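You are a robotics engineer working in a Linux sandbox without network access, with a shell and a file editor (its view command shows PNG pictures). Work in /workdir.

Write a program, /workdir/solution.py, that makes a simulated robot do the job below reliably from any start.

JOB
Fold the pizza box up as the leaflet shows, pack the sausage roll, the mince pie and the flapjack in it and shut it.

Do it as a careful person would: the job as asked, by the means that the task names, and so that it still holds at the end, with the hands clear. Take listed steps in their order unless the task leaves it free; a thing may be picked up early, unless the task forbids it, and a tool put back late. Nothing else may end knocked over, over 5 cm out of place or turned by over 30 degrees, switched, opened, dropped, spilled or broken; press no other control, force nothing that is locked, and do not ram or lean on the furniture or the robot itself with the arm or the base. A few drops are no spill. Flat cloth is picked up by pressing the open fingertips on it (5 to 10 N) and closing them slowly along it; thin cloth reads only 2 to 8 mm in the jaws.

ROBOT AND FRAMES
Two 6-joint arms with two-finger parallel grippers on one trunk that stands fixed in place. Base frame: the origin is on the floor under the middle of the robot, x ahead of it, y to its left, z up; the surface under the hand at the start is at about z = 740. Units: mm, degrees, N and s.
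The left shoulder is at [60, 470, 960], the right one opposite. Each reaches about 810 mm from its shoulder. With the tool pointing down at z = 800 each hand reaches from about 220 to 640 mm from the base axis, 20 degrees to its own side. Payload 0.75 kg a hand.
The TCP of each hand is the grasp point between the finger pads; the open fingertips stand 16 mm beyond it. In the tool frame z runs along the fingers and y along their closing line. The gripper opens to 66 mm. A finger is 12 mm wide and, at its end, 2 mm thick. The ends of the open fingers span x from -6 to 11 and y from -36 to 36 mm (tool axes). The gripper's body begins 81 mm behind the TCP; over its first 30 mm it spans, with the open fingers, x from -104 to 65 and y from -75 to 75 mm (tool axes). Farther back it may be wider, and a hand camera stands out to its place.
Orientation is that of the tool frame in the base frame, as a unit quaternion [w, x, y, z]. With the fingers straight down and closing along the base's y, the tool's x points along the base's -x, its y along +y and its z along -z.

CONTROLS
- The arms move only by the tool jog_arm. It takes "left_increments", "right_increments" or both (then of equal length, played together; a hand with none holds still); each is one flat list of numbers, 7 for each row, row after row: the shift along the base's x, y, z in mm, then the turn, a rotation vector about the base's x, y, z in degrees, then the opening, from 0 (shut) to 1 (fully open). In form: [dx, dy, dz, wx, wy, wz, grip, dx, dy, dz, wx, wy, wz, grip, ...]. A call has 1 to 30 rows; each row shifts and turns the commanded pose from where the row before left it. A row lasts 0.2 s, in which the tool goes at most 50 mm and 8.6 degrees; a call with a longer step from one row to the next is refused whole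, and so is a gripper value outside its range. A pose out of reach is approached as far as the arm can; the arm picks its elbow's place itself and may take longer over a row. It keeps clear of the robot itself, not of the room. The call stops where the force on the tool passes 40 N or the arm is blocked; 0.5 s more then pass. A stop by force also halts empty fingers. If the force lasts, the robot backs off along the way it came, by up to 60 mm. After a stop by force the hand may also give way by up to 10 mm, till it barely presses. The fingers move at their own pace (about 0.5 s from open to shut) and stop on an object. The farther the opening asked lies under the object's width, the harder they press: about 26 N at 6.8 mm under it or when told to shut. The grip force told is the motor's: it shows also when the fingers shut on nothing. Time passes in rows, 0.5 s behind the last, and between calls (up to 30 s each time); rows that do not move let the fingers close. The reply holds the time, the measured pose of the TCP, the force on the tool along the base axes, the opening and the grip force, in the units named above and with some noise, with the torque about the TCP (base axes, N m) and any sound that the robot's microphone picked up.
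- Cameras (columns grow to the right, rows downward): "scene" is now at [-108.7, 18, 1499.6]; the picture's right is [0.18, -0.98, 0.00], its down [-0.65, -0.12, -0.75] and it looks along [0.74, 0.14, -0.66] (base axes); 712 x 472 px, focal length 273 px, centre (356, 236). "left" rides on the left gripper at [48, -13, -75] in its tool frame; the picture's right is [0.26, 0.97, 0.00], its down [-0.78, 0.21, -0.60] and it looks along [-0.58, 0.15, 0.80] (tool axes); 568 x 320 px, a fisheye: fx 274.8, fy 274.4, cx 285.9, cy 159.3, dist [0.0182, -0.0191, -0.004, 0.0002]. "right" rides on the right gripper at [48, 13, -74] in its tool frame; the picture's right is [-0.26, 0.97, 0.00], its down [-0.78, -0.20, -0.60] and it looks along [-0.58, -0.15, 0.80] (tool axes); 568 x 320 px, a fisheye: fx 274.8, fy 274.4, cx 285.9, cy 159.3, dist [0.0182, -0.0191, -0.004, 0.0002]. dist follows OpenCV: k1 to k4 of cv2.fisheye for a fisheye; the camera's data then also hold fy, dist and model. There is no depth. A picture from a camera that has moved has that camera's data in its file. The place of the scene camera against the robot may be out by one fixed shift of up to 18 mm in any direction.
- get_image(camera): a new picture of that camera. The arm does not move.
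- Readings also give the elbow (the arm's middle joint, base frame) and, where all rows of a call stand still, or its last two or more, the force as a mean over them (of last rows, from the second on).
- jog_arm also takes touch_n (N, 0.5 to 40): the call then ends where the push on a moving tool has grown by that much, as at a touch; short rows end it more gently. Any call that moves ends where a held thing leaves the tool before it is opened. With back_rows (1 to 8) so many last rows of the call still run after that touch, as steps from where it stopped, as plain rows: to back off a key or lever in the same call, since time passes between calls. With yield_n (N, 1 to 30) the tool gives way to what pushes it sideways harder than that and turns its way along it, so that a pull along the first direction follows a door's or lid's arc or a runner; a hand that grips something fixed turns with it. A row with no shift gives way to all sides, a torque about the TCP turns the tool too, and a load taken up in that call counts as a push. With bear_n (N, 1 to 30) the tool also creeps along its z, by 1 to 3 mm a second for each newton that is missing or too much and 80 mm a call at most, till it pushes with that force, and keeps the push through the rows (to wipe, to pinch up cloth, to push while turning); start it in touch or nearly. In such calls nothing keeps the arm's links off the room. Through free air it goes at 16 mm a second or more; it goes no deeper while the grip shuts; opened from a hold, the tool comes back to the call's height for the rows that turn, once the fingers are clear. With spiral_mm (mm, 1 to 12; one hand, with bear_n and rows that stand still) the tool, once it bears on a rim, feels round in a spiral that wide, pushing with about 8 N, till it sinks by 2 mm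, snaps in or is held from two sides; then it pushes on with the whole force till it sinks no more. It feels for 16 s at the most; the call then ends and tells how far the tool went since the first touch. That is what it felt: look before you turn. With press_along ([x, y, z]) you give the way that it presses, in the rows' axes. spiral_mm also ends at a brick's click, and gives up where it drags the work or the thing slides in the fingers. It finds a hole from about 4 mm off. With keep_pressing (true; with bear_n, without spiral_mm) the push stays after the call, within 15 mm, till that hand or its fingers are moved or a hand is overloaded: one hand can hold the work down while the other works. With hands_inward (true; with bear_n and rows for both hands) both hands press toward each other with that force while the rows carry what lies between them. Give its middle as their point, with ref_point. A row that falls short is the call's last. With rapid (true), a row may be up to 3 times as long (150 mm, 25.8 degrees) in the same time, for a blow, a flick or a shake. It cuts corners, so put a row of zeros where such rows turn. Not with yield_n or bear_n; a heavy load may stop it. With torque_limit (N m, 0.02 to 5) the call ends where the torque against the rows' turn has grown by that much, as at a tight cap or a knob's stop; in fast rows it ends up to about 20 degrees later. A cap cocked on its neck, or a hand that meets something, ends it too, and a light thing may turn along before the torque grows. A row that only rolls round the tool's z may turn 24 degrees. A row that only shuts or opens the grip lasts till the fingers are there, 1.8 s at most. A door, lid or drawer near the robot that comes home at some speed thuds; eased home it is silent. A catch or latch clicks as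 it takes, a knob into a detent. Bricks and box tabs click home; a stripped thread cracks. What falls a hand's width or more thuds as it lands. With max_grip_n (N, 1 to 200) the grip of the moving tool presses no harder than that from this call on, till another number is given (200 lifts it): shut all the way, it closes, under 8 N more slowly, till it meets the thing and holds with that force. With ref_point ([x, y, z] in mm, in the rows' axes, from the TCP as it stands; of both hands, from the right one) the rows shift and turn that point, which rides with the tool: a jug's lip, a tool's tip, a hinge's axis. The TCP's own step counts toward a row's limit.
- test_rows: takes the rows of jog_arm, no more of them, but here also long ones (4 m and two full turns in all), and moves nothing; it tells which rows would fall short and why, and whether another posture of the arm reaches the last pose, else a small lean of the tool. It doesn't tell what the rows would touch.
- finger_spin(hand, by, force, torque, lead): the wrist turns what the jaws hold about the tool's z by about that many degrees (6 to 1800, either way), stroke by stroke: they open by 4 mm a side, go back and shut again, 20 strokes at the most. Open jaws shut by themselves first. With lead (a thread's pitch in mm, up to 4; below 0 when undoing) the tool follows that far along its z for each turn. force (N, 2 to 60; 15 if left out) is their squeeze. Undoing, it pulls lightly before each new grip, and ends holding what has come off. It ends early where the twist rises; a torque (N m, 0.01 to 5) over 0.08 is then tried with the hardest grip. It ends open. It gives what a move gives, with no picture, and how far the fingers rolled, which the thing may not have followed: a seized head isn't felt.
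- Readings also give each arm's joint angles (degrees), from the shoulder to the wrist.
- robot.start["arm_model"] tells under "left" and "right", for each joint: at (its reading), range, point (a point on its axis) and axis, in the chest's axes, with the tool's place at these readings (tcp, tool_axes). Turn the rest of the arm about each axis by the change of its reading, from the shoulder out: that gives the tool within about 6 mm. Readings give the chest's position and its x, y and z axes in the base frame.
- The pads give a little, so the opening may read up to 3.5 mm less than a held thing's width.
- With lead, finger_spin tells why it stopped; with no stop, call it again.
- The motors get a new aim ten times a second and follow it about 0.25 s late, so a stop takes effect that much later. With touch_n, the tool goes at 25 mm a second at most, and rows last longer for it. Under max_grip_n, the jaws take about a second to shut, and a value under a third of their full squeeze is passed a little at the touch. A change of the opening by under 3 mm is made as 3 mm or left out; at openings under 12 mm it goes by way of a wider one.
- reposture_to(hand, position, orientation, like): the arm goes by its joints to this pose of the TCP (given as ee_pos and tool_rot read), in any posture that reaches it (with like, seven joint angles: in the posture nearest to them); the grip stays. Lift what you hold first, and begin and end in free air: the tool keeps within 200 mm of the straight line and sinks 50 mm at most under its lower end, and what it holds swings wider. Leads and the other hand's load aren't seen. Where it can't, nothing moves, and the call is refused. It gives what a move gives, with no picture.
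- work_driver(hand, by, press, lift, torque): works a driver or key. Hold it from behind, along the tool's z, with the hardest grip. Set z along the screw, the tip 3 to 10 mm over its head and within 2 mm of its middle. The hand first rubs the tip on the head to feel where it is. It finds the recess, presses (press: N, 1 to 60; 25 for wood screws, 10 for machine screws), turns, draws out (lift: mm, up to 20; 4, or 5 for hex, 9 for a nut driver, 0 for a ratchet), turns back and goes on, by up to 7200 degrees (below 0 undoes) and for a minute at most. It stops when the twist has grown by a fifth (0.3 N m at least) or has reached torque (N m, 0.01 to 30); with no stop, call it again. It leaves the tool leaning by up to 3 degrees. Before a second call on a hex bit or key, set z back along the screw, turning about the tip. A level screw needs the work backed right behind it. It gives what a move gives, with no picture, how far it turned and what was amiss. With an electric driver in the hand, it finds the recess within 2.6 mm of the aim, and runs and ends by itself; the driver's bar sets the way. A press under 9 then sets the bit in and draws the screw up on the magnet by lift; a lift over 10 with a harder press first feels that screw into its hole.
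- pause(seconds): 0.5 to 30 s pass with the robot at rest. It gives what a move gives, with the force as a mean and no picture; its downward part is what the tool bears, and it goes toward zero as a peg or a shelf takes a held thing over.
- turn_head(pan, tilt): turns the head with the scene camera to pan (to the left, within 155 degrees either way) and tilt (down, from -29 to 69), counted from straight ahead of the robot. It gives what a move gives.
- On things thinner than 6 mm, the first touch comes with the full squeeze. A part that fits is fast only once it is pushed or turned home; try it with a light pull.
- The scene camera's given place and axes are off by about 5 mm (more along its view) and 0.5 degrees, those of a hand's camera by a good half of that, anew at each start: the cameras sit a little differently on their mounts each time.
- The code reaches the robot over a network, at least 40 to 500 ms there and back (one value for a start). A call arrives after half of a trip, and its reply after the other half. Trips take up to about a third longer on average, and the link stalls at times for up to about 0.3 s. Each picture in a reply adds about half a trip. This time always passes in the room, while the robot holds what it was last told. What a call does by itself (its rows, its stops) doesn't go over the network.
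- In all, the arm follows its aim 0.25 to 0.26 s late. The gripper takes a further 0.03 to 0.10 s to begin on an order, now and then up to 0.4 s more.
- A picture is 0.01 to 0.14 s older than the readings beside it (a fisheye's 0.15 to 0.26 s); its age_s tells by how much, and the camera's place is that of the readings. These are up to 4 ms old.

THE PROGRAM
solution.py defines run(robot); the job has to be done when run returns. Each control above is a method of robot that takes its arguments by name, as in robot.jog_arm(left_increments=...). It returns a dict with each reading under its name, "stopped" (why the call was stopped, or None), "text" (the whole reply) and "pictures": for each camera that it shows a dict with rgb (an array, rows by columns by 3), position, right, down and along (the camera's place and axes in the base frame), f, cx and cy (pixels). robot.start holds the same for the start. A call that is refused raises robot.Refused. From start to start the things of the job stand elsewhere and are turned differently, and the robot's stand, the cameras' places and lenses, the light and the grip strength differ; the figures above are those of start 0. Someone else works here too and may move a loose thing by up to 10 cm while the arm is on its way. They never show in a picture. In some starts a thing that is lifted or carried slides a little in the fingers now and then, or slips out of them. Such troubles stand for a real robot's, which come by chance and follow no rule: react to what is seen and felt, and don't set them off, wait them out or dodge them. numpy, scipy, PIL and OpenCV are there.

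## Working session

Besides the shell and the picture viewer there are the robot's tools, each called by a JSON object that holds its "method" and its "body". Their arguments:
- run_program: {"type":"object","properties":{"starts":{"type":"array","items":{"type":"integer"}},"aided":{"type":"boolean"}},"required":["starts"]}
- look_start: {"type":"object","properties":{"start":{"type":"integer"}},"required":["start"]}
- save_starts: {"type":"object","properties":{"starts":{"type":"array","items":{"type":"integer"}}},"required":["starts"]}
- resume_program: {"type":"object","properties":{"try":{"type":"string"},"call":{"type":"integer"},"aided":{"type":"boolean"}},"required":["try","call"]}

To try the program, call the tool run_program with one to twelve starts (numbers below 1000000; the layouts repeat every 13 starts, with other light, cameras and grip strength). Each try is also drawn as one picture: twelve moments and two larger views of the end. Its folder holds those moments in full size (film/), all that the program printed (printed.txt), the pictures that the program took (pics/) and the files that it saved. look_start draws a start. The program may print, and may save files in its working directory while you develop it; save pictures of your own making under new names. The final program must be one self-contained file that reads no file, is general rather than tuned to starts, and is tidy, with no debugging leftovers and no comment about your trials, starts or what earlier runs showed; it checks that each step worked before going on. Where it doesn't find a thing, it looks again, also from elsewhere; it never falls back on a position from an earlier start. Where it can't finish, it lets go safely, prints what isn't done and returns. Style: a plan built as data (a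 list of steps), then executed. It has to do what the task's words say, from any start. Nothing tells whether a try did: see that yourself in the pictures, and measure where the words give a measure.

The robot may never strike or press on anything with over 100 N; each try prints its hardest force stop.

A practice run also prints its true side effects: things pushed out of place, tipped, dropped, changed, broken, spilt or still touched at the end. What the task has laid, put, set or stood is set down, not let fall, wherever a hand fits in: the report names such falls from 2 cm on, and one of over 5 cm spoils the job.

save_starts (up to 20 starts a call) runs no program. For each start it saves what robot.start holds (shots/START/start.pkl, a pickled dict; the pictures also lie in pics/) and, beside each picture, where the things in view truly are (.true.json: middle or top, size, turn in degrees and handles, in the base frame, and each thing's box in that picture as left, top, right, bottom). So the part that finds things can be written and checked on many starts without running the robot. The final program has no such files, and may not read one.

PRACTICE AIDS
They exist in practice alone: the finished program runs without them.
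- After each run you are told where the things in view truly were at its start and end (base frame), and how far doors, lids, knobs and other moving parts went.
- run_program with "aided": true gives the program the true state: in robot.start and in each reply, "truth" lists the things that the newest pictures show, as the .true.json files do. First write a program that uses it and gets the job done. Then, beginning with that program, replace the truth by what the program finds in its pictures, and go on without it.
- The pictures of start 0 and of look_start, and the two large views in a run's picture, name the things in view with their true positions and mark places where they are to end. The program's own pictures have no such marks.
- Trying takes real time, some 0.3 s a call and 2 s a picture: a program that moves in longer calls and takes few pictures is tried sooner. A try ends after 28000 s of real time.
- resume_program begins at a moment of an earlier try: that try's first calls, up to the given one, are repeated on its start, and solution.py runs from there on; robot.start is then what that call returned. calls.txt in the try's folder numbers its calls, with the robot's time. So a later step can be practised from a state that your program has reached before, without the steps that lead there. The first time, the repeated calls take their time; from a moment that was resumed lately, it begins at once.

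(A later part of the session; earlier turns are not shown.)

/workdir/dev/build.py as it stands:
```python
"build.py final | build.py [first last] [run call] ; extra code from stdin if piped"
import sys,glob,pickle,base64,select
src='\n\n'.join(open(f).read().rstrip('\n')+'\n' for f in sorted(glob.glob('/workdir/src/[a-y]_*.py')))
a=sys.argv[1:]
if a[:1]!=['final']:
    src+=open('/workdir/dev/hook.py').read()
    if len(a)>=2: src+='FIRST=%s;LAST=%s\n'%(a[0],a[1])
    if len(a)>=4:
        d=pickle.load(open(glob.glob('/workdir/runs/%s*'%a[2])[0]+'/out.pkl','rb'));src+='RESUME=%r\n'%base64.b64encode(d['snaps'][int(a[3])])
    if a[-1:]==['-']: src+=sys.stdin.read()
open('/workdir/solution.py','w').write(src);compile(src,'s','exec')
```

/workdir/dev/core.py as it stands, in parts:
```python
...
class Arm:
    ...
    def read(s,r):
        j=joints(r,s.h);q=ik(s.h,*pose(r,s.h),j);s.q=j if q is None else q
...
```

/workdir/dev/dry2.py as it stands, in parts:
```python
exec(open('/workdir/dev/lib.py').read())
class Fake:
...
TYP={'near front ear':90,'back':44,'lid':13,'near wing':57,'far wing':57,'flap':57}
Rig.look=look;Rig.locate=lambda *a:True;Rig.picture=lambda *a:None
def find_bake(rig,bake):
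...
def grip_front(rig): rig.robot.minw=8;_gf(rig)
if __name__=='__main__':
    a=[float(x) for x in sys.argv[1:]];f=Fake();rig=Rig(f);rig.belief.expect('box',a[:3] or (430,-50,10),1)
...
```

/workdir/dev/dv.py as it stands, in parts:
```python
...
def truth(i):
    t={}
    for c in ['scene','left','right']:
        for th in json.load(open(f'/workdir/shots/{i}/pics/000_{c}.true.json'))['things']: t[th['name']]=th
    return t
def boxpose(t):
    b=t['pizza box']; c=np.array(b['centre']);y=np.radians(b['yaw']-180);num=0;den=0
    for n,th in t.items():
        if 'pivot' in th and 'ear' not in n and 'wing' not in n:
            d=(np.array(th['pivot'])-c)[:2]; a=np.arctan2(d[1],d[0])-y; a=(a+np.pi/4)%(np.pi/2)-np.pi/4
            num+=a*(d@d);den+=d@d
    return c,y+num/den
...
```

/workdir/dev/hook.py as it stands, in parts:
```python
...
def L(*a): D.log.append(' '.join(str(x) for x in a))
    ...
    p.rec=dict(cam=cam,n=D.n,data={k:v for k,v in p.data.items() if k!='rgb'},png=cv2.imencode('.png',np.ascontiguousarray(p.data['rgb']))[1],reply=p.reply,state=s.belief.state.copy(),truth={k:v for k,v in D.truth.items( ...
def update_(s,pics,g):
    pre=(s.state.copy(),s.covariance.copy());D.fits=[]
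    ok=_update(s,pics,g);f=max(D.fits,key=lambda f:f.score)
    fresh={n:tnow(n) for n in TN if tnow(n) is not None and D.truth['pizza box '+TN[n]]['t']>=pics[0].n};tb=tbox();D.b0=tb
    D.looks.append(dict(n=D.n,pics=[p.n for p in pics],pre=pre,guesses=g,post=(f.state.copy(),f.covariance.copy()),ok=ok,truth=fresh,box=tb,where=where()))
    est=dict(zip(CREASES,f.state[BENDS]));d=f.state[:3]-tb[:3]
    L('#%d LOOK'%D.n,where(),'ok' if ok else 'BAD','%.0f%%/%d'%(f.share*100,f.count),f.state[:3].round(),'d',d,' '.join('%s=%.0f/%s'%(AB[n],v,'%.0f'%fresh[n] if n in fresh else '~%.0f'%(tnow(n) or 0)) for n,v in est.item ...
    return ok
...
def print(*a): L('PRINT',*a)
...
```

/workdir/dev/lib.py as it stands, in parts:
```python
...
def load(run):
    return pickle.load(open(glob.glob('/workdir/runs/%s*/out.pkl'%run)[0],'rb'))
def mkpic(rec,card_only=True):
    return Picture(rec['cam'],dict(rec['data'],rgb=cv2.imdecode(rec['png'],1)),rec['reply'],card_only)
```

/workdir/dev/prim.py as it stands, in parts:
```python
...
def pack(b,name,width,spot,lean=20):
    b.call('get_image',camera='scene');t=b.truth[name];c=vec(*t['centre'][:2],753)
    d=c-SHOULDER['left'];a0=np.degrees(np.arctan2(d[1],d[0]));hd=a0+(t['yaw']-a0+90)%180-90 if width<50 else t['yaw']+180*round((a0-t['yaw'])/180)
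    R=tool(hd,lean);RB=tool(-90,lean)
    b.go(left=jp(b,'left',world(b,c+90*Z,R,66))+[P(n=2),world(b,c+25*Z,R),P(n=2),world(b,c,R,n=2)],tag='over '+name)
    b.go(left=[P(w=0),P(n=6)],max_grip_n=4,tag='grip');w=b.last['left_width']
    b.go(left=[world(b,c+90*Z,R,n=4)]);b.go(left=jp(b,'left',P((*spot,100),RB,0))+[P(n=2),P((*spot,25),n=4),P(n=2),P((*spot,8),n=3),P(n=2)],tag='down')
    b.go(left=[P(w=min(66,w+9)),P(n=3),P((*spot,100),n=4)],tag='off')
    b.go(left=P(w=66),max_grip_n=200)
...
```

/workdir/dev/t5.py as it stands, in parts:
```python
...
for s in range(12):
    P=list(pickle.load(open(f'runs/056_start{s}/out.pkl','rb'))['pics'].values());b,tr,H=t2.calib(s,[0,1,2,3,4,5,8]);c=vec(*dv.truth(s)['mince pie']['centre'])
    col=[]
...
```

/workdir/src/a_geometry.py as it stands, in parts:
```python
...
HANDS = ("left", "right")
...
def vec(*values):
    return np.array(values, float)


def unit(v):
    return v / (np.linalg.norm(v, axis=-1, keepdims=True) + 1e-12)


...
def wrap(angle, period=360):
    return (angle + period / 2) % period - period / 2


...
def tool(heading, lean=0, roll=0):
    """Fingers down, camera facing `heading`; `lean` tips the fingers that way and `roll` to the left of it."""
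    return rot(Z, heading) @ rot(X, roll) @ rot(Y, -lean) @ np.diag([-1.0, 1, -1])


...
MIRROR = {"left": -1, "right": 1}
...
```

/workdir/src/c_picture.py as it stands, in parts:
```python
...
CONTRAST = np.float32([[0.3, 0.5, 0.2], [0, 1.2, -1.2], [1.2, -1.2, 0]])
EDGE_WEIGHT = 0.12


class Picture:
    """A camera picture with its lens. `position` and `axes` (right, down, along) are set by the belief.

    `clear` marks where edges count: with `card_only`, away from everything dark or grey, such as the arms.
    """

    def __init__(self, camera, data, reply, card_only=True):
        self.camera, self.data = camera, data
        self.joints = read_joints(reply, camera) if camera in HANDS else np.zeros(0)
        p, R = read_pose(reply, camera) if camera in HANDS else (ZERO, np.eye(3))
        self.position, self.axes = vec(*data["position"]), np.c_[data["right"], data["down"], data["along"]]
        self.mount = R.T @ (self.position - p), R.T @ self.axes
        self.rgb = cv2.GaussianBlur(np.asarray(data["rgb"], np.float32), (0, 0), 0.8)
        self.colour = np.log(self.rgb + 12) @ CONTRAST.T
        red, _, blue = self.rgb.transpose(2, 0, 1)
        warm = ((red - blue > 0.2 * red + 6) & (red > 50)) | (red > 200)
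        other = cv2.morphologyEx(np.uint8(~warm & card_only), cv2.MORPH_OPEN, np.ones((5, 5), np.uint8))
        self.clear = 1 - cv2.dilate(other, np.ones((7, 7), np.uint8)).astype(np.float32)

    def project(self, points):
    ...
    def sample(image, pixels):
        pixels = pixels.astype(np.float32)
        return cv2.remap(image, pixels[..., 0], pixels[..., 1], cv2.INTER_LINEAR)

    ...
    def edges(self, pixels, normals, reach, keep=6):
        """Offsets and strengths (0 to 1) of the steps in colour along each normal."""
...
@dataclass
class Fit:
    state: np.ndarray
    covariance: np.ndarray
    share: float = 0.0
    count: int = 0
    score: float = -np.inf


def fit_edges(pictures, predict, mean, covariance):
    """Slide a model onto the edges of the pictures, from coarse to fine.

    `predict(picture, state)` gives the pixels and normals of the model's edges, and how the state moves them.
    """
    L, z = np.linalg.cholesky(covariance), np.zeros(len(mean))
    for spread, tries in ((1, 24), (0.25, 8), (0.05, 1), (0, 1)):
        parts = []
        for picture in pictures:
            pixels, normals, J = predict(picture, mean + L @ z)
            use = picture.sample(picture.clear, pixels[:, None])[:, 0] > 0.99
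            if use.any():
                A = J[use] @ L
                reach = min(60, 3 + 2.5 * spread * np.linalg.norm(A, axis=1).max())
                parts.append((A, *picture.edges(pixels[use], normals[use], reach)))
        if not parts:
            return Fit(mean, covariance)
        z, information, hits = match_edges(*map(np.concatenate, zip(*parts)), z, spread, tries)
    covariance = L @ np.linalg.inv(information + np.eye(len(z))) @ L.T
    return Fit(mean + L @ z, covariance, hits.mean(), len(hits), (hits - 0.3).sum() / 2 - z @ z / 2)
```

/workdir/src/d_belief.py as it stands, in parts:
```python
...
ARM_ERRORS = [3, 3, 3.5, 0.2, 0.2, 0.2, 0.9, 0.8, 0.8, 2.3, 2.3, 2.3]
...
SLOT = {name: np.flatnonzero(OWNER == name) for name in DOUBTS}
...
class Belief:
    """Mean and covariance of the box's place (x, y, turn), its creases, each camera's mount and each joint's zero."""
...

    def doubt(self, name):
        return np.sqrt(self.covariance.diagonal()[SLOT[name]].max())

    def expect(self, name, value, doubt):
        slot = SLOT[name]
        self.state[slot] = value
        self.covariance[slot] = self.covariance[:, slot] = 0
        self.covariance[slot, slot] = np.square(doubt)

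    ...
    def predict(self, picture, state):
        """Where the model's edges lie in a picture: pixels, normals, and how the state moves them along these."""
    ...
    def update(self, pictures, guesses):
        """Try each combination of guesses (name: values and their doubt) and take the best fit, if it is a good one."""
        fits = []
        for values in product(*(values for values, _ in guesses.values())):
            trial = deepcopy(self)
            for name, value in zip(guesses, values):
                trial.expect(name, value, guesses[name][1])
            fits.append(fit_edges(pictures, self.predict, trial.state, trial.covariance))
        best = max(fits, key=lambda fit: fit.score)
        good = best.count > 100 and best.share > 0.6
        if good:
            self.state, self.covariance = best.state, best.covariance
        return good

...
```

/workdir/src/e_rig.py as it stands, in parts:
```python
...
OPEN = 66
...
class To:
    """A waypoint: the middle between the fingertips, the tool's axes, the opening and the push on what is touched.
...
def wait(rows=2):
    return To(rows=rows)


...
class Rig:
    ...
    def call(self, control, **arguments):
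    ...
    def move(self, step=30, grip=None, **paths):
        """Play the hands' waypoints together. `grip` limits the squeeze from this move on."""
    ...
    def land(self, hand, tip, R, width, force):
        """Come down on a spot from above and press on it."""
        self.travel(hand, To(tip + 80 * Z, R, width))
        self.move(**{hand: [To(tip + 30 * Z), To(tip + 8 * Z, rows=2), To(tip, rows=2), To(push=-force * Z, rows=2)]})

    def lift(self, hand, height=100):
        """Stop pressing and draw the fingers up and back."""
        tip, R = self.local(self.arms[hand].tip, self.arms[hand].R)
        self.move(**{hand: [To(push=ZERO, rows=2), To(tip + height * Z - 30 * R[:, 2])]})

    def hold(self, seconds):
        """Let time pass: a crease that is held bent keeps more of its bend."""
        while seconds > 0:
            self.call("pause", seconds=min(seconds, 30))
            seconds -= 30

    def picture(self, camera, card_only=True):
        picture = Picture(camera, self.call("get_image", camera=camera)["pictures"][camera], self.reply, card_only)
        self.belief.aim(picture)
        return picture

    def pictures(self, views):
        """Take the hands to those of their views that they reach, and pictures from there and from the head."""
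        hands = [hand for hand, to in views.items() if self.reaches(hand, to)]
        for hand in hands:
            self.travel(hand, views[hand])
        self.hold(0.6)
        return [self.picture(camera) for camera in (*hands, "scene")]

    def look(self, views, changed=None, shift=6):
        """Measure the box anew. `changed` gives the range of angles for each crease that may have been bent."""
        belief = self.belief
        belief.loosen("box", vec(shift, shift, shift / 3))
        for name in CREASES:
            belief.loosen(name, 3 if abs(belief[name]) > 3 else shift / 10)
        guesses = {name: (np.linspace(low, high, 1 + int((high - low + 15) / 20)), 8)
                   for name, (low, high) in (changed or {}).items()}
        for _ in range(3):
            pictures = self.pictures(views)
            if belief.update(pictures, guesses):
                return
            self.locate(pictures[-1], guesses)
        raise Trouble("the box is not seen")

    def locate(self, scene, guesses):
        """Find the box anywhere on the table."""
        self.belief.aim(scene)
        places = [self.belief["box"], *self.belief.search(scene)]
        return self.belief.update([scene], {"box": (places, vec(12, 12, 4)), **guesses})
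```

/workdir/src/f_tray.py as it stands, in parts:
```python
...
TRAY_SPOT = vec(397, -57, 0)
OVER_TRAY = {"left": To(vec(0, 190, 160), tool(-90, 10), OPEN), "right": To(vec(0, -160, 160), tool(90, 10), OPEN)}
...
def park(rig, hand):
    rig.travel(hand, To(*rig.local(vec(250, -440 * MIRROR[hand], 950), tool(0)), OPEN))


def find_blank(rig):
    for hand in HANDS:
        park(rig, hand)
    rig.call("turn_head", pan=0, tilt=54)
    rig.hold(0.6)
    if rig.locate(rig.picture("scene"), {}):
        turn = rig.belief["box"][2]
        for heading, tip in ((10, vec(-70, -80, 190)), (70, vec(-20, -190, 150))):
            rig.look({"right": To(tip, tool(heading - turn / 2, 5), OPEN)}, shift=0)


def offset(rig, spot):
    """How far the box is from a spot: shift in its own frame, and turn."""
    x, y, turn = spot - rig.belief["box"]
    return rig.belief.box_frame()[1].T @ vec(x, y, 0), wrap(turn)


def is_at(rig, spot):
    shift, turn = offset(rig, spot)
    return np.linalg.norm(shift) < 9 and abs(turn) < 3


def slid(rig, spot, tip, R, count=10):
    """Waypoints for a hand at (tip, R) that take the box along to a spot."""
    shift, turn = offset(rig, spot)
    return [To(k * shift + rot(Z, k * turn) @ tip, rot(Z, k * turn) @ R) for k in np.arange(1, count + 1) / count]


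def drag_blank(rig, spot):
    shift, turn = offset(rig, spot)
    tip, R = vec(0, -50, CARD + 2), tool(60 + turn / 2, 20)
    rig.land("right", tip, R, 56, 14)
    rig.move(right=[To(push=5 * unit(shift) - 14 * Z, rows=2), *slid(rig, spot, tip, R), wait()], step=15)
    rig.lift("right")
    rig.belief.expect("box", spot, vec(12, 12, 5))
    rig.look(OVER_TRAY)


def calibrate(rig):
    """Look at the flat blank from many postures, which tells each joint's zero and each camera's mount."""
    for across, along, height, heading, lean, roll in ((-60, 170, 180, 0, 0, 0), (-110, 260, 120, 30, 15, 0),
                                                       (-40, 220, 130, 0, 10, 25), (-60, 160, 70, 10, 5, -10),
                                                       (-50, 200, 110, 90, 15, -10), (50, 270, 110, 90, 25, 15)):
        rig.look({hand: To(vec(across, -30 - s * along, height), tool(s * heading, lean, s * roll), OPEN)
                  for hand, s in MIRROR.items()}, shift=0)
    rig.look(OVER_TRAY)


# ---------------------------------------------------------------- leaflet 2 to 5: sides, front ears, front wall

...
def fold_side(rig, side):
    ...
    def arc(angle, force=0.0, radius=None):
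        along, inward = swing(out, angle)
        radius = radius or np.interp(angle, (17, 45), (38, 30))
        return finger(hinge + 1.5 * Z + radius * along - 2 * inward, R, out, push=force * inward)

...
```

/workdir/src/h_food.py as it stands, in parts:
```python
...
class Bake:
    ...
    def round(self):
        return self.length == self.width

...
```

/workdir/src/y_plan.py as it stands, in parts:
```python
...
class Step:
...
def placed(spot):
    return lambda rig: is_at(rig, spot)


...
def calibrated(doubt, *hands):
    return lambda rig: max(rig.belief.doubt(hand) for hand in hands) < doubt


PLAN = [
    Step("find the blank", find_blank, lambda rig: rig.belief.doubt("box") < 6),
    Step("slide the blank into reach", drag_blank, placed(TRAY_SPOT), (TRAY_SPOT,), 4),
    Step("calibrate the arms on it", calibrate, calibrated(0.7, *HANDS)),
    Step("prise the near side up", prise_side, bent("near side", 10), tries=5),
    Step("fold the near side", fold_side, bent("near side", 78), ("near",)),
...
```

View /workdir/pics/m.png

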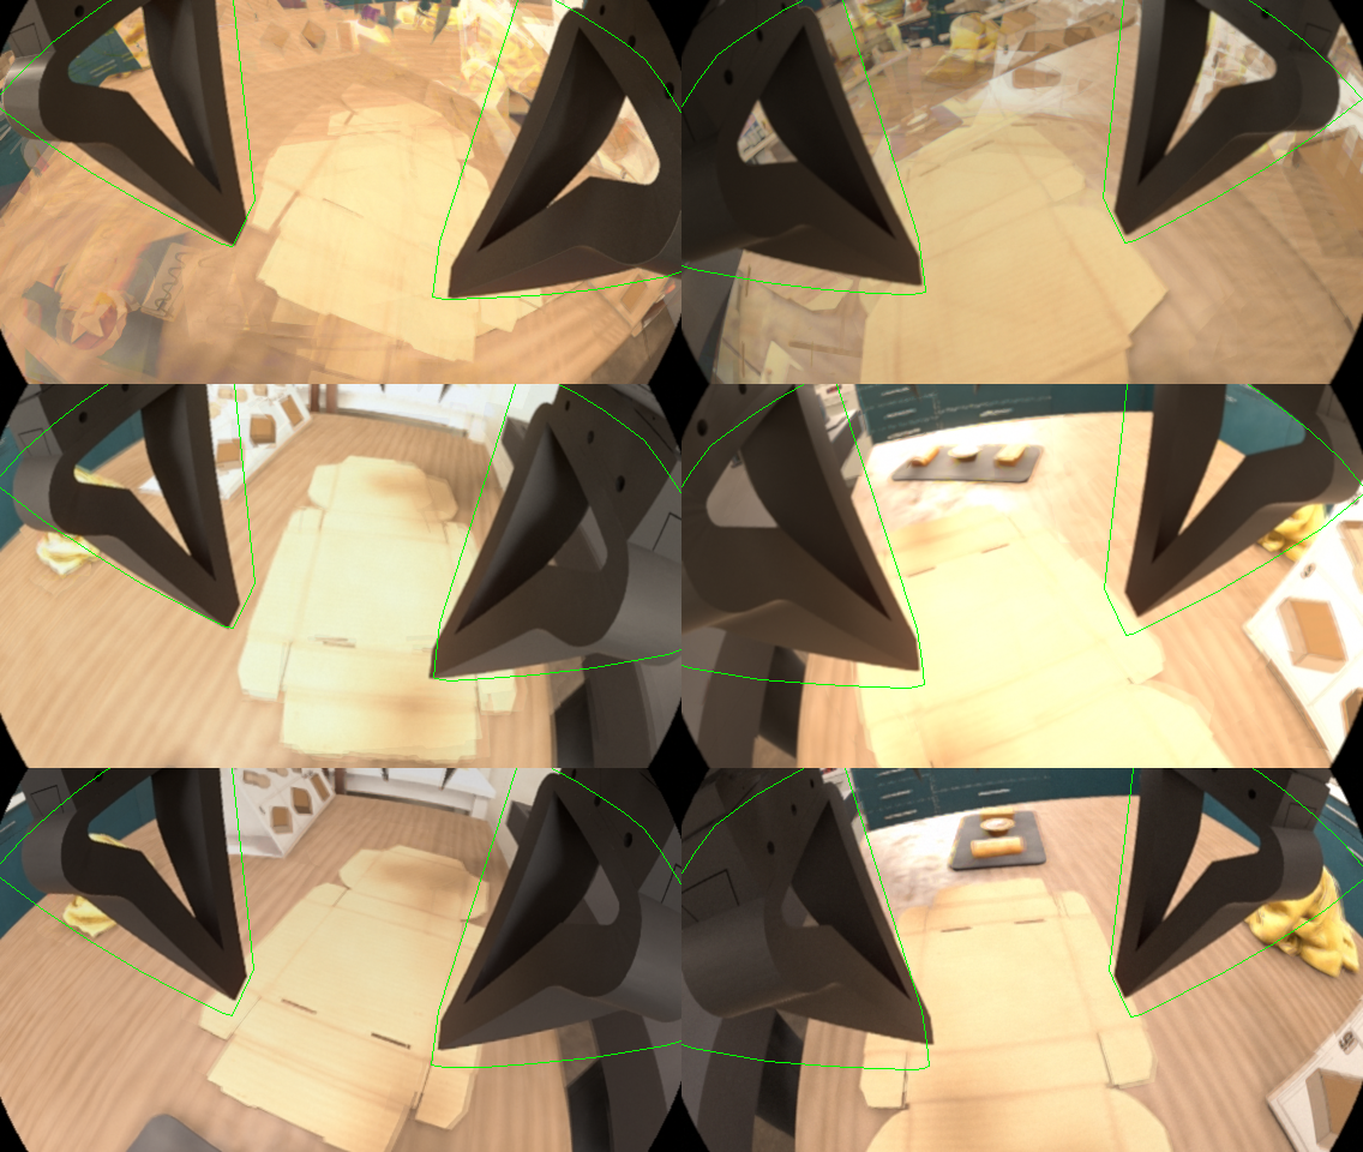

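```bash
cd /workdir; python - <<'E'
import re
p='src/c_picture.py';s=open(p).read()
s=s.replace('''EDGE_WEIGHT = 0.12
''','''EDGE_WEIGHT = 0.12
FINGER_HULL = np.array([*product((-8, 13), (-2, 5), [18]), *product((-22, 30), (-1, 36), [-58])], float)
''')
s=s.replace('''    `clear` marks where edges count: with `card_only`, away from everything dark or grey, such as the arms.
''','''    `clear` marks where edges count: away from the own fingers and, with `card_only`, from all that is dark or grey.
''')
s=s.replace('''        self.clear = 1 - cv2.dilate''','''        for side in (1, -1) if camera in HANDS else ():
            corners = p + (FINGER_HULL + reply[camera + "_width"] / 2 * Y) * (1, side, 1) @ R.T
            points = np.vstack([*(corners + k * (corner - corners) for corner in corners for k in (0, 0.25, 0.5))])
            cv2.fillConvexPoly(other, cv2.convexHull(np.int32(self.project(points))), 1)
        self.clear = 1 - cv2.dilate''')
open(p,'w').write(s)
E
cat > dev/t2.py <<'E'
exec(open('dev/lib.py').read())
def data(s):
    if isinstance(s,str):
        d=load(s);P={p['n']:p for p in d['pics']};L=[l for l in d['looks'] if 'calibrate' in l['where'] and len(l['pics'])>1][:7]
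        pics=[mkpic(P[n]) for l in L for n in l['pics']];box=L[0]['box'][:3]
    else:
        P=list(pickle.load(open(f'runs/056_start{s}/out.pkl','rb'))['pics'].values());c,y=dv.boxpose(dv.truth(s));box=vec(c[0],c[1],wrap(np.degrees(y)))
        P=[P[0]]+[P[1+15*k+i] for k in(0,1) for i in(0,1,2,3,4,5,8)]
        pics=[Picture(p['cam'],p,dict({'left_width':66,'right_width':66},**p['read'])) for p in P]
    return [p for p in pics if p.camera=='scene'][0],{h:[p for p in pics if p.camera==h] for h in HANDS},box
def shares(b,pics):
    out=[]
    for pic in pics:
        px,n,J=b.predict(pic,b.state);use=pic.sample(pic.clear,px[:,None])[:,0]>.99
        if use.sum()<10: out.append(-1);continue
        off,st=pic.edges(px[use],n[use],3);t=(st*np.exp(-.5*(off/.9)**2)).sum(1);out.append(round(100*(t/(t+.15)).mean()))
    return out
def take(b,f): b.state,b.covariance=f.state,f.covariance
if __name__=='__main__':
  for s in ['058_start4',*range(12)]:
    scene,H,box=data(s);b0=Belief();b0.expect('box',box,vec(12,12,4));take(b0,fit_edges([scene],b0.predict,b0.state,b0.covariance))
    for h in HANDS:
        t=time.time();a=deepcopy(b0);f=fit_edges(H[h],a.predict,a.state,a.covariance);take(a,f);t1=time.time()
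        b=deepcopy(b0)
        for p in H[h]: take(b,fit_edges([p],b.predict,b.state,b.covariance))
        print(s,h[0],'batch %.1fs'%(t1-t),shares(a,H[h]),'seq %.1fs'%(time.time()-t1),shares(b,H[h]),np.abs(a[h]-b[h]).max().round(1))
E
python dev/t2.py
```

```text
058_start4 l batch 0.3s [86, 83, 85, 83, 85, 85, 85] seq 0.4s [86, 83, 85, 83, 85, 85, 85] 0.0
058_start4 r batch 0.3s [83, 84, 82, 85, 77, 77, 77] seq 0.3s [83, 84, 82, 85, 77, 77, 77] 0.1
0 l batch 0.3s [79, 84, 85, 85, 85, 82, 86] seq 0.3s [81, 84, 85, 85, 85, 83, 86] 0.1
0 r batch 0.2s [85, 85, 78, 75, 85, 85, 85] seq 0.3s [85, 85, 78, 75, 85, 85, 85] 0.1
1 l batch 0.3s [83, 77, 83, 83, 83, 83, 82] seq 0.3s [83, 77, 84, 83, 82, 83, 82] 0.5
1 r batch 0.2s [86, 86, 81, 81, 86, 85, 87] seq 0.3s [85, 86, 81, 81, 86, 85, 87] 0.1
2 l batch 0.2s [85, 85, 85, 85, 85, 83, 85] seq 0.3s [85, 85, 85, 85, 86, 84, 85] 0.4
2 r batch 0.3s [85, 85, 81, 81, 83, 84, 85] seq 0.3s [85, 85, 81, 82, 84, 84, 85] 0.2
3 l batch 0.2s [84, 84, 85, 83, 86, 82, 86] seq 0.3s [84, 84, 86, 84, 86, 82, 86] 0.6
3 r batch 0.3s [86, 86, 83, 83, 85, 85, 85] seq 0.3s [86, 86, 83, 83, 86, 85, 85] 0.2
4 l batch 0.3s [83, 85, 85, 85, 86, 86, 86] seq 0.3s [83, 85, 85, 85, 86, 86, 86] 0.2
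4 r batch 0.3s [85, 82, 76, 75, 79, 84, 84] seq 0.3s [85, 82, 76, 76, 79, 84, 85] 0.3
5 l batch 0.3s [84, 85, 86, 84, 86, 85, 86] seq 0.3s [84, 86, 86, 84, 86, 85, 86] 0.2
5 r batch 0.3s [81, 84, 79, 74, 77, 82, 84] seq 0.3s [81, 84, 79, 74, 77, 82, 84] 0.5
6 l batch 0.3s [82, 83, 85, 83, 82, 83, 85] seq 0.3s [82, 83, 85, 83, 81, 83, 85] 0.1
6 r batch 0.3s [82, 83, 66, 55, 79, 79, 85] seq 0.3s [82, 83, 68, 57, 80, 80, 85] 1.1
7 l batch 0.3s [82, 83, 86, 85, 85, 82, 85] seq 0.3s [83, 83, 86, 85, 85, 83, 84] 0.5
7 r batch 0.3s [84, 85, 84, 82, 84, 84, 85] seq 0.3s [84, 85, 84, 83, 84, 83, 85] 0.2
8 l batch 0.3s [86, 86, 85, 84, 86, 84, 86] seq 0.3s [86, 86, 85, 84, 86, 87, 86] 0.2
8 r batch 0.3s [86, 86, 82, 80, 86, 85, 83] seq 0.3s [86, 85, 82, 80, 85, 86, 83] 0.2
9 l batch 0.3s [86, 82, 85, 84, 85, 84, 86] seq 0.3s [86, 82, 85, 84, 85, 84, 86] 0.1
9 r batch 0.3s [81, 84, 79, 81, 81, 80, 85] seq 0.3s [81, 84, 79, 80, 81, 80, 85] 0.1
10 l batch 0.3s [82, 82, 85, 84, 85, 80, 86] seq 0.3s [81, 83, 85, 84, 85, 81, 85] 0.3
10 r batch 0.3s [86, 85, 82, 78, 81, 84, 86] seq 0.3s [86, 86, 82, 78, 81, 84, 86] 0.5
11 l batch 0.3s [84, 85, 85, 85, 86, 81, 86] seq 0.3s [84, 85, 85, 85, 86, 81, 86] 0.1
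11 r batch 0.3s [86, 86, 79, 75, 82, 84, 86] seq 0.3s [86, 85, 79, 76, 82, 84, 86] 0.3
```

```bash
cd /workdir; python - <<'E'
def sub(p,a,b):
    s=open(p).read();assert s.count(a)==1,(p,a,s.count(a));open(p,'w').write(s.replace(a,b))
sub('src/c_picture.py','''class Fit:
    state: np.ndarray
    covariance: np.ndarray
    share: float = 0.0
''','''class Fit:
    """`share` of the `count` edge points lie on edges of the pictures; `worst` is that share in the poorest picture."""
    state: np.ndarray
    covariance: np.ndarray
    share: float = 0.0
    worst: float = 0.0
''')
sub('src/c_picture.py','''    return Fit(mean + L @ z, covariance, hits.mean(), len(hits), (hits - 0.3).sum() / 2 - z @ z / 2)''',
'''    worst = min((own.sum() + 15) / (len(own) + 15) for own in np.split(hits, np.cumsum([len(A) for A, *_ in parts])))
    return Fit(mean + L @ z, covariance, hits.mean(), worst, len(hits), (hits - 0.3).sum() / 2 - z @ z / 2)''')
sub('src/d_belief.py','good = best.count > 100 and best.share > 0.6','good = best.count > 100 and best.share > 0.62 and best.worst > 0.45')
sub('src/e_rig.py','''        """Take the hands to those of their views that they reach, and pictures from there and from the head."""''','''        """Take the hands to those of their views that they reach, and pictures from there."""''')
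sub('src/e_rig.py','''for camera in (*hands, "scene")]''','''for camera in hands]''')
sub('src/e_rig.py','''            pictures = self.pictures(views)
''','''            pictures = [*self.pictures(views), self.picture("scene")]
''')
s=open('src/f_tray.py').read()
a=s.index('def find_blank');b=s.index('def offset')
s=s[:a]+'''def find_blank(rig):
    for hand in HANDS:
        park(rig, hand)
    for pan, tilt in ((0, 54), (-20, 50), (20, 58)):
        rig.call("turn_head", pan=pan, tilt=tilt)
        rig.hold(0.6)
        if rig.locate(rig.picture("scene"), {}):
            return


def calibrate(rig):
    """Look at the flat blank from many postures, which tells each joint's zero and each camera's mount."""
    pictures = []
    for across, along, height, heading, lean, roll in ((-60, 170, 180, 0, 0, 0), (-110, 260, 120, 30, 15, 0),
                                                       (-40, 220, 130, 0, 10, 25), (-60, 160, 70, 10, 5, -10),
                                                       (-50, 200, 110, 90, 15, -10), (50, 270, 110, 90, 25, 15)):
        pictures += rig.pictures({hand: To(vec(across, -30 - s * along, height), tool(s * heading, lean, s * roll), OPEN)
                                  for hand, s in MIRROR.items()})
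    for hand in HANDS:
        rig.belief.expect(hand, 0, ARM_ERRORS)
        rig.belief.update([picture for picture in pictures if picture.camera == hand], {})
    rig.look(OVER_TRAY, shift=2)


'''+s[b:]
a=s.index('def drag_blank');b=s.index('# ---------------------------------------------------------------- leaflet 2 to 5')
s=s[:a]+'''def drag_blank(rig, spot):
    """Slide the flat blank over the table, one hand on either end."""
    paths = {}
    for hand, tip, R in (("left", vec(0, 150, 5), tool(-70, 25)), ("right", vec(0, -190, 5), tool(60, 15))):
        rig.land(hand, tip, R, 20, 12)
        path = slid(rig, spot, tip, R)
        paths[hand] = [To(push=5 * unit(path[-1].tip - tip) - 12 * Z, rows=2), *path, wait()]
    rig.move(step=50, **paths)
    for hand in HANDS:
        rig.lift(hand)
    rig.belief.expect("box", spot, vec(8, 8, 3))
    rig.look(OVER_TRAY)


'''+s[b:]
s=s.replace('radius = radius or','radius = radius or')
open('src/f_tray.py','w').write(s)
sub('src/y_plan.py','''    Step("find the blank", find_blank, lambda rig: rig.belief.doubt("box") < 6),
    Step("slide the blank into reach", drag_blank, placed(TRAY_SPOT), (TRAY_SPOT,), 4),
    Step("calibrate the arms on it", calibrate, calibrated(0.7, *HANDS)),
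''','''    Step("find the blank", find_blank, lambda rig: rig.belief.doubt("box") < 20, tries=2),
    Step("calibrate the arms on it", calibrate, calibrated(0.7, *HANDS)),
    Step("slide the blank into reach", drag_blank, placed(TRAY_SPOT), (TRAY_SPOT,), 4),
''')
sub('src/d_belief.py','''    def doubt(self, name):
        return np.sqrt(self.covariance.diagonal()[SLOT[name]].max())''','''    def doubt(self, name):
        return np.sqrt(self.covariance.diagonal()[SLOT[name]].max())''')
sub('dev/hook.py',"'%.0f%%/%d'%(f.share*100,f.count)","'%.0f%%/%.0f%%/%d'%(f.share*100,f.worst*100,f.count)")
sub('dev/hook.py',"def update_(s,pics,g):\n","def update_(s,pics,g):\n    if not pics: return False\n")
E
python - <<'E'
import os;os.chdir('/workdir')
exec(open('dev/t2.py').read().split("if __name__")[0])
for s in ['058_start4','057_start4']:
    scene,H,box=data(s);b=Belief();b.expect('box',box,vec(12,12,4));b.update([scene],{});print(b.doubt('box'))
    for h in HANDS: print(b.update(H[h][:6],{}),b[h],np.sqrt(b.covariance.diagonal()[SLOT[h]]))
E
sed -i 's/^Rig.look=look;/Belief.update=lambda *a:True;Rig.pictures=lambda s,v:look(s,v) or [];Rig.look=look;/' dev/dry2.py
for p in "434 -53 -12" "425 -111 -9" "429 -110 21" "440 51 8" "468 -74 7" "351 0 9" "453 -45 14"; do echo $p; python dev/dry2.py $p | sed -n '2,/^2 /p'; done
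```

```text
8.402211959496501
True [-4.03  3.21  2.97 -0.05  0.1  -0.02  0.7  -0.08  0.48 -3.62  1.46  2.05] [0.28 0.35 0.49 0.06 0.06 0.2  0.4  0.08 0.1  0.03 0.06 0.22]
True [ 0.48  0.84 -1.22 -0.07 -0.22 -0.   -1.28 -0.52  0.91  2.94  1.86 -0.15] [0.3  0.42 0.42 0.06 0.06 0.2  0.06 0.11 0.12 0.03 0.07 0.22]
8.402118645481103
True [-4.38  3.33  3.23 -0.06  0.17 -0.02  0.69 -0.1   0.45 -3.62  1.44  1.98] [0.29 0.35 0.49 0.06 0.06 0.2  0.4  0.09 0.1  0.03 0.06 0.22]
True [ 0.27  0.55 -1.3  -0.11 -0.17 -0.   -1.3  -0.66  1.08  2.87  1.76 -0.08] [0.3  0.43 0.42 0.06 0.06 0.2  0.06 0.11 0.12 0.03 0.07 0.22]
434 -53 -12
1 calibrate the arms on it       t33 l: lim 13(j2) q5 39 step 0 reach 591 r: lim 32(j3) q5 27 step 0 reach 433
2 slide the blank into reach     t54 l: lim 24(j2) q5 21 step 4 reach 490 r: lim 43(j2) q5 19 step 6 reach 431
425 -111 -9
1 calibrate the arms on it       t33 l: lim 13(j2) q5 41 step 0 reach 589 r: lim 26(j3) q5 31 step 0 reach 416
2 slide the blank into reach     t54 l: lim 21(j2) q5 21 step 4 reach 510 r: lim 43(j2) q5 18 step 6 reach 431
429 -110 21
   view unreachable right [  50. -300.  110.]
1 calibrate the arms on it       t31 l: lim 13(j2) q5 31 step 0 reach 584 r: lim 44(j2) q5 44 step 0 reach 500
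2 slide the blank into reach     t52 l: lim 29(j2) q5 19 step 7 reach 479 r: lim 31(j2) q5 22 step 5 reach 453
440 51 8
1 calibrate the arms on it       t33 l: lim 42(j2) q5 29 step 0 reach 456 r: lim 22(j2) q5 37 step 0 reach 562
2 slide the blank into reach     t54 l: lim 33(j2) q5 17 step 6 reach 479 r: lim 27(j2) q5 22 step 5 reach 483
468 -74 7
1 calibrate the arms on it       t33 l: lim 21(j2) q5 32 step 0 reach 560 r: lim 22(j2) q5 37 step 0 reach 563
2 slide the blank into reach     t54 l: lim 27(j2) q5 21 step 4 reach 479 r: lim 33(j2) q5 22 step 5 reach 445
351 0 9
1 calibrate the arms on it       t33 l: lim 42(j3) q5 22 step 0 reach 441 r: lim 36(j3) q5 34 step 0 reach 472
2 slide the blank into reach     t54 l: lim 33(j2) q5 7 step 9 reach 479 r: lim 40(j2) q5 22 step 5 reach 431
453 -45 14
1 calibrate the arms on it       t33 l: lim 27(j2) q5 27 step 0 reach 533 r: lim 10(j2) q5 39 step 0 reach 596
2 slide the blank into reach     t54 l: lim 33(j2) q5 17 step 5 reach 479 r: lim 29(j2) q5 22 step 5 reach 469
```

```bash
cd /workdir; sed -i 's/(("left", vec(0, 150, 5), tool(-70, 25))/(("left", vec(0, 150, 5), tool(-70, 15))/' src/f_tray.py; python dev/build.py 0 None
cat > dev/s.sh <<'E'
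#!/bin/bash
# s.sh RUN_START [from-step-regex [to-step-regex]]
f=$(ls -d /workdir/runs/$1* | head -1)/log.txt
if [ -z "$2" ]; then grep -E "^==|LOOK|PRINT|INSPECT|stopped|Trace|Error" $f | cut -c1-150; else sed -n "/^== .*$2/,/^== .*${3:-end}/p" $f | cut -c1-170; fi
E
chmod +x dev/s.sh
```

```text
(no output)
```

{"method": "run_program", "body": {"starts": [4,0,6,2], "aided": true}}

```text
start 4: the program ran to its end; ended at 491 s after 169 calls; force stops 0; side effects: none; picture: runs/059_start4/film.png
truly, at the start (base frame, mm): pizza box middle [397.0, -62.0, 742.0], turned 180.0 degrees; sausage roll middle [317.0, 378.0, 759.0], turned -167.0 degrees; pizza box inside top [397.0, -63.0, 743.0], turned 180.0 degrees; mince pie middle [330.0, 294.0, 759.0], turned -171.0 degrees; flapjack middle [343.0, 210.0, 757.0], turned -176.0 degrees; pizza box right front ear middle [294.0, 51.0, 742.0], turned to 0.0 degrees (shut 90.0, open 0.0); pizza box right side middle [293.0, -61.0, 742.0], turned to -0.0 degrees (shut 90.0, open 0.0); pizza box front wall middle [398.0, 48.0, 742.0], turned to -0.0 degrees (shut 90.0, open 0.0); pizza box wall top middle [398.0, 74.0, 742.0], turned to 0.0 degrees (shut 90.0, open 0.0); pizza box inner wall middle [398.0, 99.0, 742.0], turned to 0.0 degrees (shut 90.0, open 0.0); slate board middle [330.0, 294.0, 744.0], turned -171.0 degrees; pizza box right back ear middle [293.0, -170.0, 742.0], turned to -0.0 degrees (shut 90.0, open 0.0); pizza box back wall middle [397.0, -171.0, 742.0], turned to -0.0 degrees (shut 90.0, open 0.0); pizza box left front ear middle [502.0, 49.0, 742.0], turned to 0.0 degrees (shut 90.0, open 0.0); pizza box left side middle [501.0, -62.0, 742.0], turned to -0.0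 degrees (shut 90.0, open 0.0); pizza box left back ear middle [501.0, -171.0, 742.0], turned to -0.0 degrees (shut 90.0, open 0.0)
truly, at the end (base frame, mm): pizza box middle [409.0, -65.0, 742.0], turned -180.0 degrees; sausage roll middle [317.0, 378.0, 759.0], turned -167.0 degrees; pizza box inside top [409.0, -67.0, 743.0], turned -180.0 degrees; mince pie middle [330.0, 294.0, 759.0], turned -171.0 degrees; flapjack middle [343.0, 210.0, 757.0], turned -176.0 degrees; pizza box left side middle [500.0, -65.0, 762.0], turned to 65.6 degrees (shut 90.0, open 0.0); pizza box left front ear middle [473.0, 20.0, 774.0], turned to 86.1 degrees (shut 90.0, open 0.0); pizza box back wall middle [410.0, -174.0, 742.0], turned to -0.0 degrees (shut 90.0, open 0.0); pizza box left back ear middle [501.0, -173.0, 762.0], turned to -1.0 degrees (shut 90.0, open 0.0); pizza box right side middle [326.0, -66.0, 764.0], turned to 86.4 degrees (shut 90.0, open 0.0); pizza box right back ear middle [322.0, -174.0, 764.0], turned to -10.6 degrees (shut 90.0, open 0.0); pizza box right front ear middle [354.0, 14.0, 766.0], turned to 96.9 degrees (shut 90.0, open 0.0); pizza box front wall middle [408.0, 44.0, 742.0], turned to 0.1 degrees (shut 90.0, open 0.0); pizza box wall top middle [408.0, 70.0, 742.0], turned to -0.1 degrees (shut 90.0, open 0.0); pizza box lid middle [411.0, -278.0, 741.0], turned to 0.0 degrees (shut 90.0, open 0.0); pizza box inner wall middle [408.0, 95.0, 742.0], turned to 0.1 degrees (shut 90.0, open 0.0)
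truly, parts that move: pizza box right front ear turns from 90 (shut) to 0 (open) degrees: 0 at the start, -24.2 to 163.1 on the way, 96.9 at the end; pizza box right side turns from 90 (shut) to 0 (open) degrees: -0 at the start, -0 to 144.6 on the way, 86.4 at the end; pizza box front wall turns from 90 (shut) to 0 (open) degrees: -0 at the start, -0 to 1.5 on the way, 0.1 at the end; pizza box wall top turns from 90 (shut) to 0 (open) degrees: 0 at the start, -0.1 to 0 on the way, -0.1 at the end; pizza box inner wall turns from 90 (shut) to 0 (open) degrees: 0 at the start, 0 to 0.1 on the way, 0.1 at the end; pizza box right back ear turns from 90 (shut) to 0 (open) degrees: -0 at the start, -24.1 to -0 on the way, -10.6 at the end; pizza box back wall turns from 90 (shut) to 0 (open) degrees: -0 at the start, -0 to -0 on the way, -0 at the end; pizza box left front ear turns from 90 (shut) to 0 (open) degrees: 0 at the start, -4.2 to 137.5 on the way, 86.1 at the end
1 1 1 1 1 1 1 1 3X

start 0: the program ran to its end; ended at 292 s after 140 calls; force stops 1, the hardest at 40 N; side effects: none; picture: runs/059_start0/film.png
truly, at the start (base frame, mm): pizza box middle [434.0, -53.0, 742.0], turned 168.0 degrees; sausage roll middle [470.0, 212.0, 759.0], turned -8.0 degrees; pizza box inside top [434.0, -55.0, 743.0], turned 168.0 degrees; mince pie middle [487.0, 295.0, 759.0], turned -12.0 degrees; flapjack middle [505.0, 378.0, 757.0], turned -17.0 degrees; slate board middle [487.0, 295.0, 744.0], turned -12.0 degrees; pizza box right side middle [332.0, -31.0, 742.0], turned to -0.0 degrees (shut 90.0, open 0.0); pizza box right back ear middle [310.0, -137.0, 742.0], turned to -0.0 degrees (shut 90.0, open 0.0); pizza box back wall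 middle [411.0, -160.0, 742.0], turned to -0.0 degrees (shut 90.0, open 0.0); pizza box right front ear middle [356.0, 78.0, 742.0], turned to -0.0 degrees (shut 90.0, open 0.0); pizza box right lid wing middle [296.0, -244.0, 741.0], turned to 0.0 degrees (shut 90.0, open 0.0); pizza box front wall middle [458.0, 54.0, 742.0], turned to -0.0 degrees (shut 90.0, open 0.0); pizza box inner wall middle [469.0, 104.0, 742.0], turned to 0.0 degrees (shut 90.0, open 0.0); pizza box lid middle [389.0, -261.0, 741.0], turned to 0.0 degrees (shut 90.0, open 0.0); pizza box left side middle [536.0, -75.0, 742.0], turned to -0.0 degrees (shut 90.0, open 0.0); pizza box left back ear middle [513.0, -181.0, 742.0], turned to -0.0 degrees (shut 90.0, open 0.0)
truly, at the end (base frame, mm): pizza box middle [421.0, -48.0, 741.0], turned -179.0 degrees; sausage roll middle [470.0, 212.0, 759.0], turned -8.0 degrees; pizza box inside top [421.0, -50.0, 743.0], turned -179.0 degrees; mince pie middle [487.0, 295.0, 759.0], turned -12.0 degrees; flapjack middle [505.0, 378.0, 757.0], turned -17.0 degrees; pizza box left back ear middle [527.0, -154.0, 746.0], turned to 0.0 degrees (shut 90.0, open 0.0); pizza box left side middle [525.0, -45.0, 747.0], turned to 12.8 degrees (shut 90.0, open 0.0); pizza box right front ear middle [329.0, 61.0, 764.0], turned to -12.9 degrees (shut 90.0, open 0.0); pizza box right side middle [338.0, -50.0, 764.0], turned to 86.9 degrees (shut 90.0, open 0.0); pizza box front wall middle [418.0, 61.0, 742.0], turned to 0.7 degrees (shut 90.0, open 0.0); pizza box wall top middle [418.0, 87.0, 742.0], turned to -0.1 degrees (shut 90.0, open 0.0); pizza box back wall middle [424.0, -157.0, 741.0], turned to -0.0 degrees (shut 90.0, open 0.0); pizza box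 inner wall middle [417.0, 113.0, 742.0], turned to 0.1 degrees (shut 90.0, open 0.0); pizza box left front ear middle [522.0, 66.0, 747.0], turned to 0.6 degrees (shut 90.0, open 0.0); pizza box left lid wing middle [521.0, -262.0, 742.0], turned to 1.4 degrees (shut 90.0, open 0.0); pizza box right back ear middle [336.0, -158.0, 764.0], turned to -12.8 degrees (shut 90.0, open 0.0)
truly, parts that move: pizza box right side turns from 90 (shut) to 0 (open) degrees: -0 at the start, -0 to 145.9 on the way, 86.9 at the end; pizza box right back ear turns from 90 (shut) to 0 (open) degrees: -0 at the start, -27.6 to -0 on the way, -12.8 at the end; pizza box back wall turns from 90 (shut) to 0 (open) degrees: -0 at the start, -0 to 0.7 on the way, -0 at the end; pizza box right front ear turns from 90 (shut) to 0 (open) degrees: -0 at the start, -27.6 to -0 on the way, -12.9 at the end; pizza box right lid wing turns from 90 (shut) to 0 (open) degrees: 0 at the start, 0 to 0.1 on the way, 0.1 at the end; pizza box front wall turns from 90 (shut) to 0 (open) degrees: -0 at the start, -0 to 2 on the way, 0.7 at the end; pizza box inner wall turns from 90 (shut) to 0 (open) degrees: 0 at the start, 0 to 0.1 on the way, 0.1 at the end; pizza box lid turns from 90 (shut) to 0 (open) degrees: 0 at the start, 0 to 0 on the way, 0 at the end
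1 1 2 1 1 1 3X

start 6: the program ran to its end; ended at 246 s after 135 calls; force stops 0; side effects: none; picture: runs/059_start6/film.png
truly, at the start (base frame, mm): pizza box middle [453.0, -45.0, 742.0], turned -166.0 degrees; sausage roll middle [341.0, 336.0, 759.0], turned -112.0 degrees; pizza box inside top [453.0, -47.0, 743.0], turned -166.0 degrees; mince pie middle [417.0, 298.0, 759.0], turned -116.0 degrees; flapjack middle [493.0, 260.0, 757.0], turned -121.0 degrees; slate board middle [417.0, 298.0, 744.0], turned -116.0 degrees; pizza box right side middle [352.0, -70.0, 742.0], turned to -0.0 degrees (shut 90.0, open 0.0); pizza box right front ear middle [326.0, 39.0, 742.0], turned to 0.0 degrees (shut 90.0, open 0.0); pizza box inner wall middle [415.0, 111.0, 742.0], turned to 0.0 degrees (shut 90.0, open 0.0); pizza box right back ear middle [377.0, -175.0, 742.0], turned to -0.0 degrees (shut 90.0, open 0.0); pizza box wall top middle [421.0, 86.0, 742.0], turned to 0.0 degrees (shut 90.0, open 0.0); pizza box front wall middle [427.0, 61.0, 742.0], turned to -0.0 degrees (shut 90.0, open 0.0); pizza box left front ear middle [528.0, 88.0, 742.0], turned to 0.0 degrees (shut 90.0, open 0.0); pizza box back wall middle [479.0, -151.0, 742.0], turned to -0.0 degrees (shut 90.0, open 0.0); pizza box left side middle [554.0, -21.0, 742.0], turned to -0.0 degrees (shut 90.0, open 0.0); pizza box right lid wing middle [412.0, -278.0, 741.0], turned to 0.0 degrees (shut 90.0, open 0.0)
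truly, at the end (base frame, mm): pizza box middle [412.0, -57.0, 742.0], turned -176.0 degrees; sausage roll middle [341.0, 336.0, 759.0], turned -112.0 degrees; pizza box inside top [412.0, -58.0, 743.0], turned -176.0 degrees; mince pie middle [417.0, 298.0, 759.0], turned -116.0 degrees; flapjack middle [493.0, 260.0, 757.0], turned -121.0 degrees; pizza box right side middle [329.0, -63.0, 764.0], turned to 86.2 degrees (shut 90.0, open 0.0); pizza box right back ear middle [333.0, -171.0, 764.0], turned to -10.2 degrees (shut 90.0, open 0.0); pizza box left front ear middle [507.0, 63.0, 742.0], turned to 0.0 degrees (shut 90.0, open 0.0); pizza box left side middle [516.0, -49.0, 742.0], turned to 0.0 degrees (shut 90.0, open 0.0); pizza box front wall middle [404.0, 52.0, 742.0], turned to 0.1 degrees (shut 90.0, open 0.0); pizza box wall top middle [402.0, 78.0, 742.0], turned to -0.1 degrees (shut 90.0, open 0.0); pizza box back wall middle [420.0, -166.0, 742.0], turned to 0.0 degrees (shut 90.0, open 0.0); pizza box inner wall middle [400.0, 104.0, 742.0], turned to 0.1 degrees (shut 90.0, open 0.0); pizza box right front ear middle [316.0, 48.0, 764.0], turned to -10.1 degrees (shut 90.0, open 0.0); pizza box left back ear middle [524.0, -157.0, 742.0], turned to 0.0 degrees (shut 90.0, open 0.0); pizza box right lid wing middle [334.0, -279.0, 742.0], turned to 0.0 degrees (shut 90.0, open 0.0)
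truly, parts that move: pizza box right side turns from 90 (shut) to 0 (open) degrees: -0 at the start, -0 to 144.3 on the way, 86.2 at the end; pizza box right front ear turns from 90 (shut) to 0 (open) degrees: 0 at the start, -23.3 to 0 on the way, -10.1 at the end; pizza box inner wall turns from 90 (shut) to 0 (open) degrees: 0 at the start, 0 to 0.1 on the way, 0.1 at the end; pizza box right back ear turns from 90 (shut) to 0 (open) degrees: -0 at the start, -23.3 to -0 on the way, -10.2 at the end; pizza box wall top turns from 90 (shut) to 0 (open) degrees: 0 at the start, -0.1 to 0 on the way, -0.1 at the end; pizza box front wall turns from 90 (shut) to 0 (open) degrees: -0 at the start, -0 to 0.2 on the way, 0.1 at the end; pizza box left front ear turns from 90 (shut) to 0 (open) degrees: 0 at the start, 0 to 0 on the way, 0 at the end; pizza box back wall turns from 90 (shut) to 0 (open) degrees: -0 at the start, -0 to -0 on the way, 0 at the end
1 1 2 1 1 3X

start 2: the program ran to its end; ended at 266 s after 149 calls; force stops 0; side effects: none; picture: runs/059_start2/film.png
truly, at the start (base frame, mm): pizza box middle [429.0, -110.0, 742.0], turned -159.0 degrees; sausage roll middle [474.0, 226.0, 759.0], turned -10.0 degrees; pizza box inside top [430.0, -112.0, 743.0], turned -159.0 degrees; mince pie middle [495.0, 308.0, 759.0], turned -14.0 degrees; flapjack middle [516.0, 391.0, 757.0], turned -19.0 degrees; slate board middle [495.0, 308.0, 744.0], turned -14.0 degrees; pizza box right front ear middle [292.0, -42.0, 742.0], turned to 0.0 degrees (shut 90.0, open 0.0); pizza box front wall middle [391.0, -8.0, 742.0], turned to -0.0 degrees (shut 90.0, open 0.0); pizza box wall top middle [381.0, 16.0, 742.0], turned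 to 0.0 degrees (shut 90.0, open 0.0); pizza box right side middle [331.0, -147.0, 742.0], turned to -0.0 degrees (shut 90.0, open 0.0); pizza box inner wall middle [373.0, 40.0, 742.0], turned to 0.0 degrees (shut 90.0, open 0.0); pizza box left front ear middle [487.0, 31.0, 742.0], turned to 0.0 degrees (shut 90.0, open 0.0); pizza box left side middle [526.0, -74.0, 742.0], turned to -0.0 degrees (shut 90.0, open 0.0); pizza box right back ear middle [370.0, -248.0, 742.0], turned to -0.0 degrees (shut 90.0, open 0.0); pizza box back wall middle [467.0, -212.0, 742.0], turned to -0.0 degrees (shut 90.0, open 0.0); pizza box left back ear middle [564.0, -175.0, 742.0], turned to -0.0 degrees (shut 90.0, open 0.0)
truly, at the end (base frame, mm): pizza box middle [423.0, -56.0, 742.0], turned -175.0 degrees; sausage roll middle [474.0, 226.0, 759.0], turned -10.0 degrees; pizza box inside top [424.0, -58.0, 743.0], turned -175.0 degrees; mince pie middle [495.0, 308.0, 759.0], turned -14.0 degrees; flapjack middle [516.0, 391.0, 757.0], turned -19.0 degrees; pizza box right side middle [340.0, -64.0, 764.0], turned to 84.4 degrees (shut 90.0, open 0.0); pizza box right back ear middle [350.0, -172.0, 764.0], turned to -0.4 degrees (shut 90.0, open 0.0); pizza box left front ear middle [516.0, 65.0, 742.0], turned to 0.2 degrees (shut 90.0, open 0.0); pizza box left side middle [527.0, -46.0, 742.0], turned to -0.0 degrees (shut 90.0, open 0.0); pizza box front wall middle [413.0, 53.0, 742.0], turned to 0.1 degrees (shut 90.0, open 0.0); pizza box wall top middle [411.0, 78.0, 742.0], turned to -0.1 degrees (shut 90.0, open 0.0); pizza box inner wall middle [408.0, 104.0, 742.0], turned to 0.1 degrees (shut 90.0, open 0.0); pizza box back wall middle [434.0, -165.0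, 742.0], turned to 0.0 degrees (shut 90.0, open 0.0); pizza box right front ear middle [329.0, 47.0, 764.0], turned to -0.4 degrees (shut 90.0, open 0.0); pizza box left back ear middle [537.0, -155.0, 742.0], turned to 0.0 degrees (shut 90.0, open 0.0); pizza box right lid wing middle [350.0, -280.0, 742.0], turned to 0.1 degrees (shut 90.0, open 0.0)
truly, parts that move: pizza box right front ear turns from 90 (shut) to 0 (open) degrees: 0 at the start, -14.6 to 0 on the way, -0.4 at the end; pizza box front wall turns from 90 (shut) to 0 (open) degrees: -0 at the start, -0 to 0.3 on the way, 0.1 at the end; pizza box wall top turns from 90 (shut) to 0 (open) degrees: 0 at the start, -0.1 to 0 on the way, -0.1 at the end; pizza box right side turns from 90 (shut) to 0 (open) degrees: -0 at the start, -0 to 141.4 on the way, 84.4 at the end; pizza box inner wall turns from 90 (shut) to 0 (open) degrees: 0 at the start, 0 to 0.1 on the way, 0.1 at the end; pizza box left front ear turns from 90 (shut) to 0 (open) degrees: 0 at the start, 0 to 0.2 on the way, 0.2 at the end; pizza box left side turns from 90 (shut) to 0 (open) degrees: -0 at the start, -0 to 0.1 on the way, -0 at the end; pizza box right back ear turns from 90 (shut) to 0 (open) degrees: -0 at the start, -14.6 to -0 on the way, -0.4 at the end
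1 1 2 2 1 3X
```

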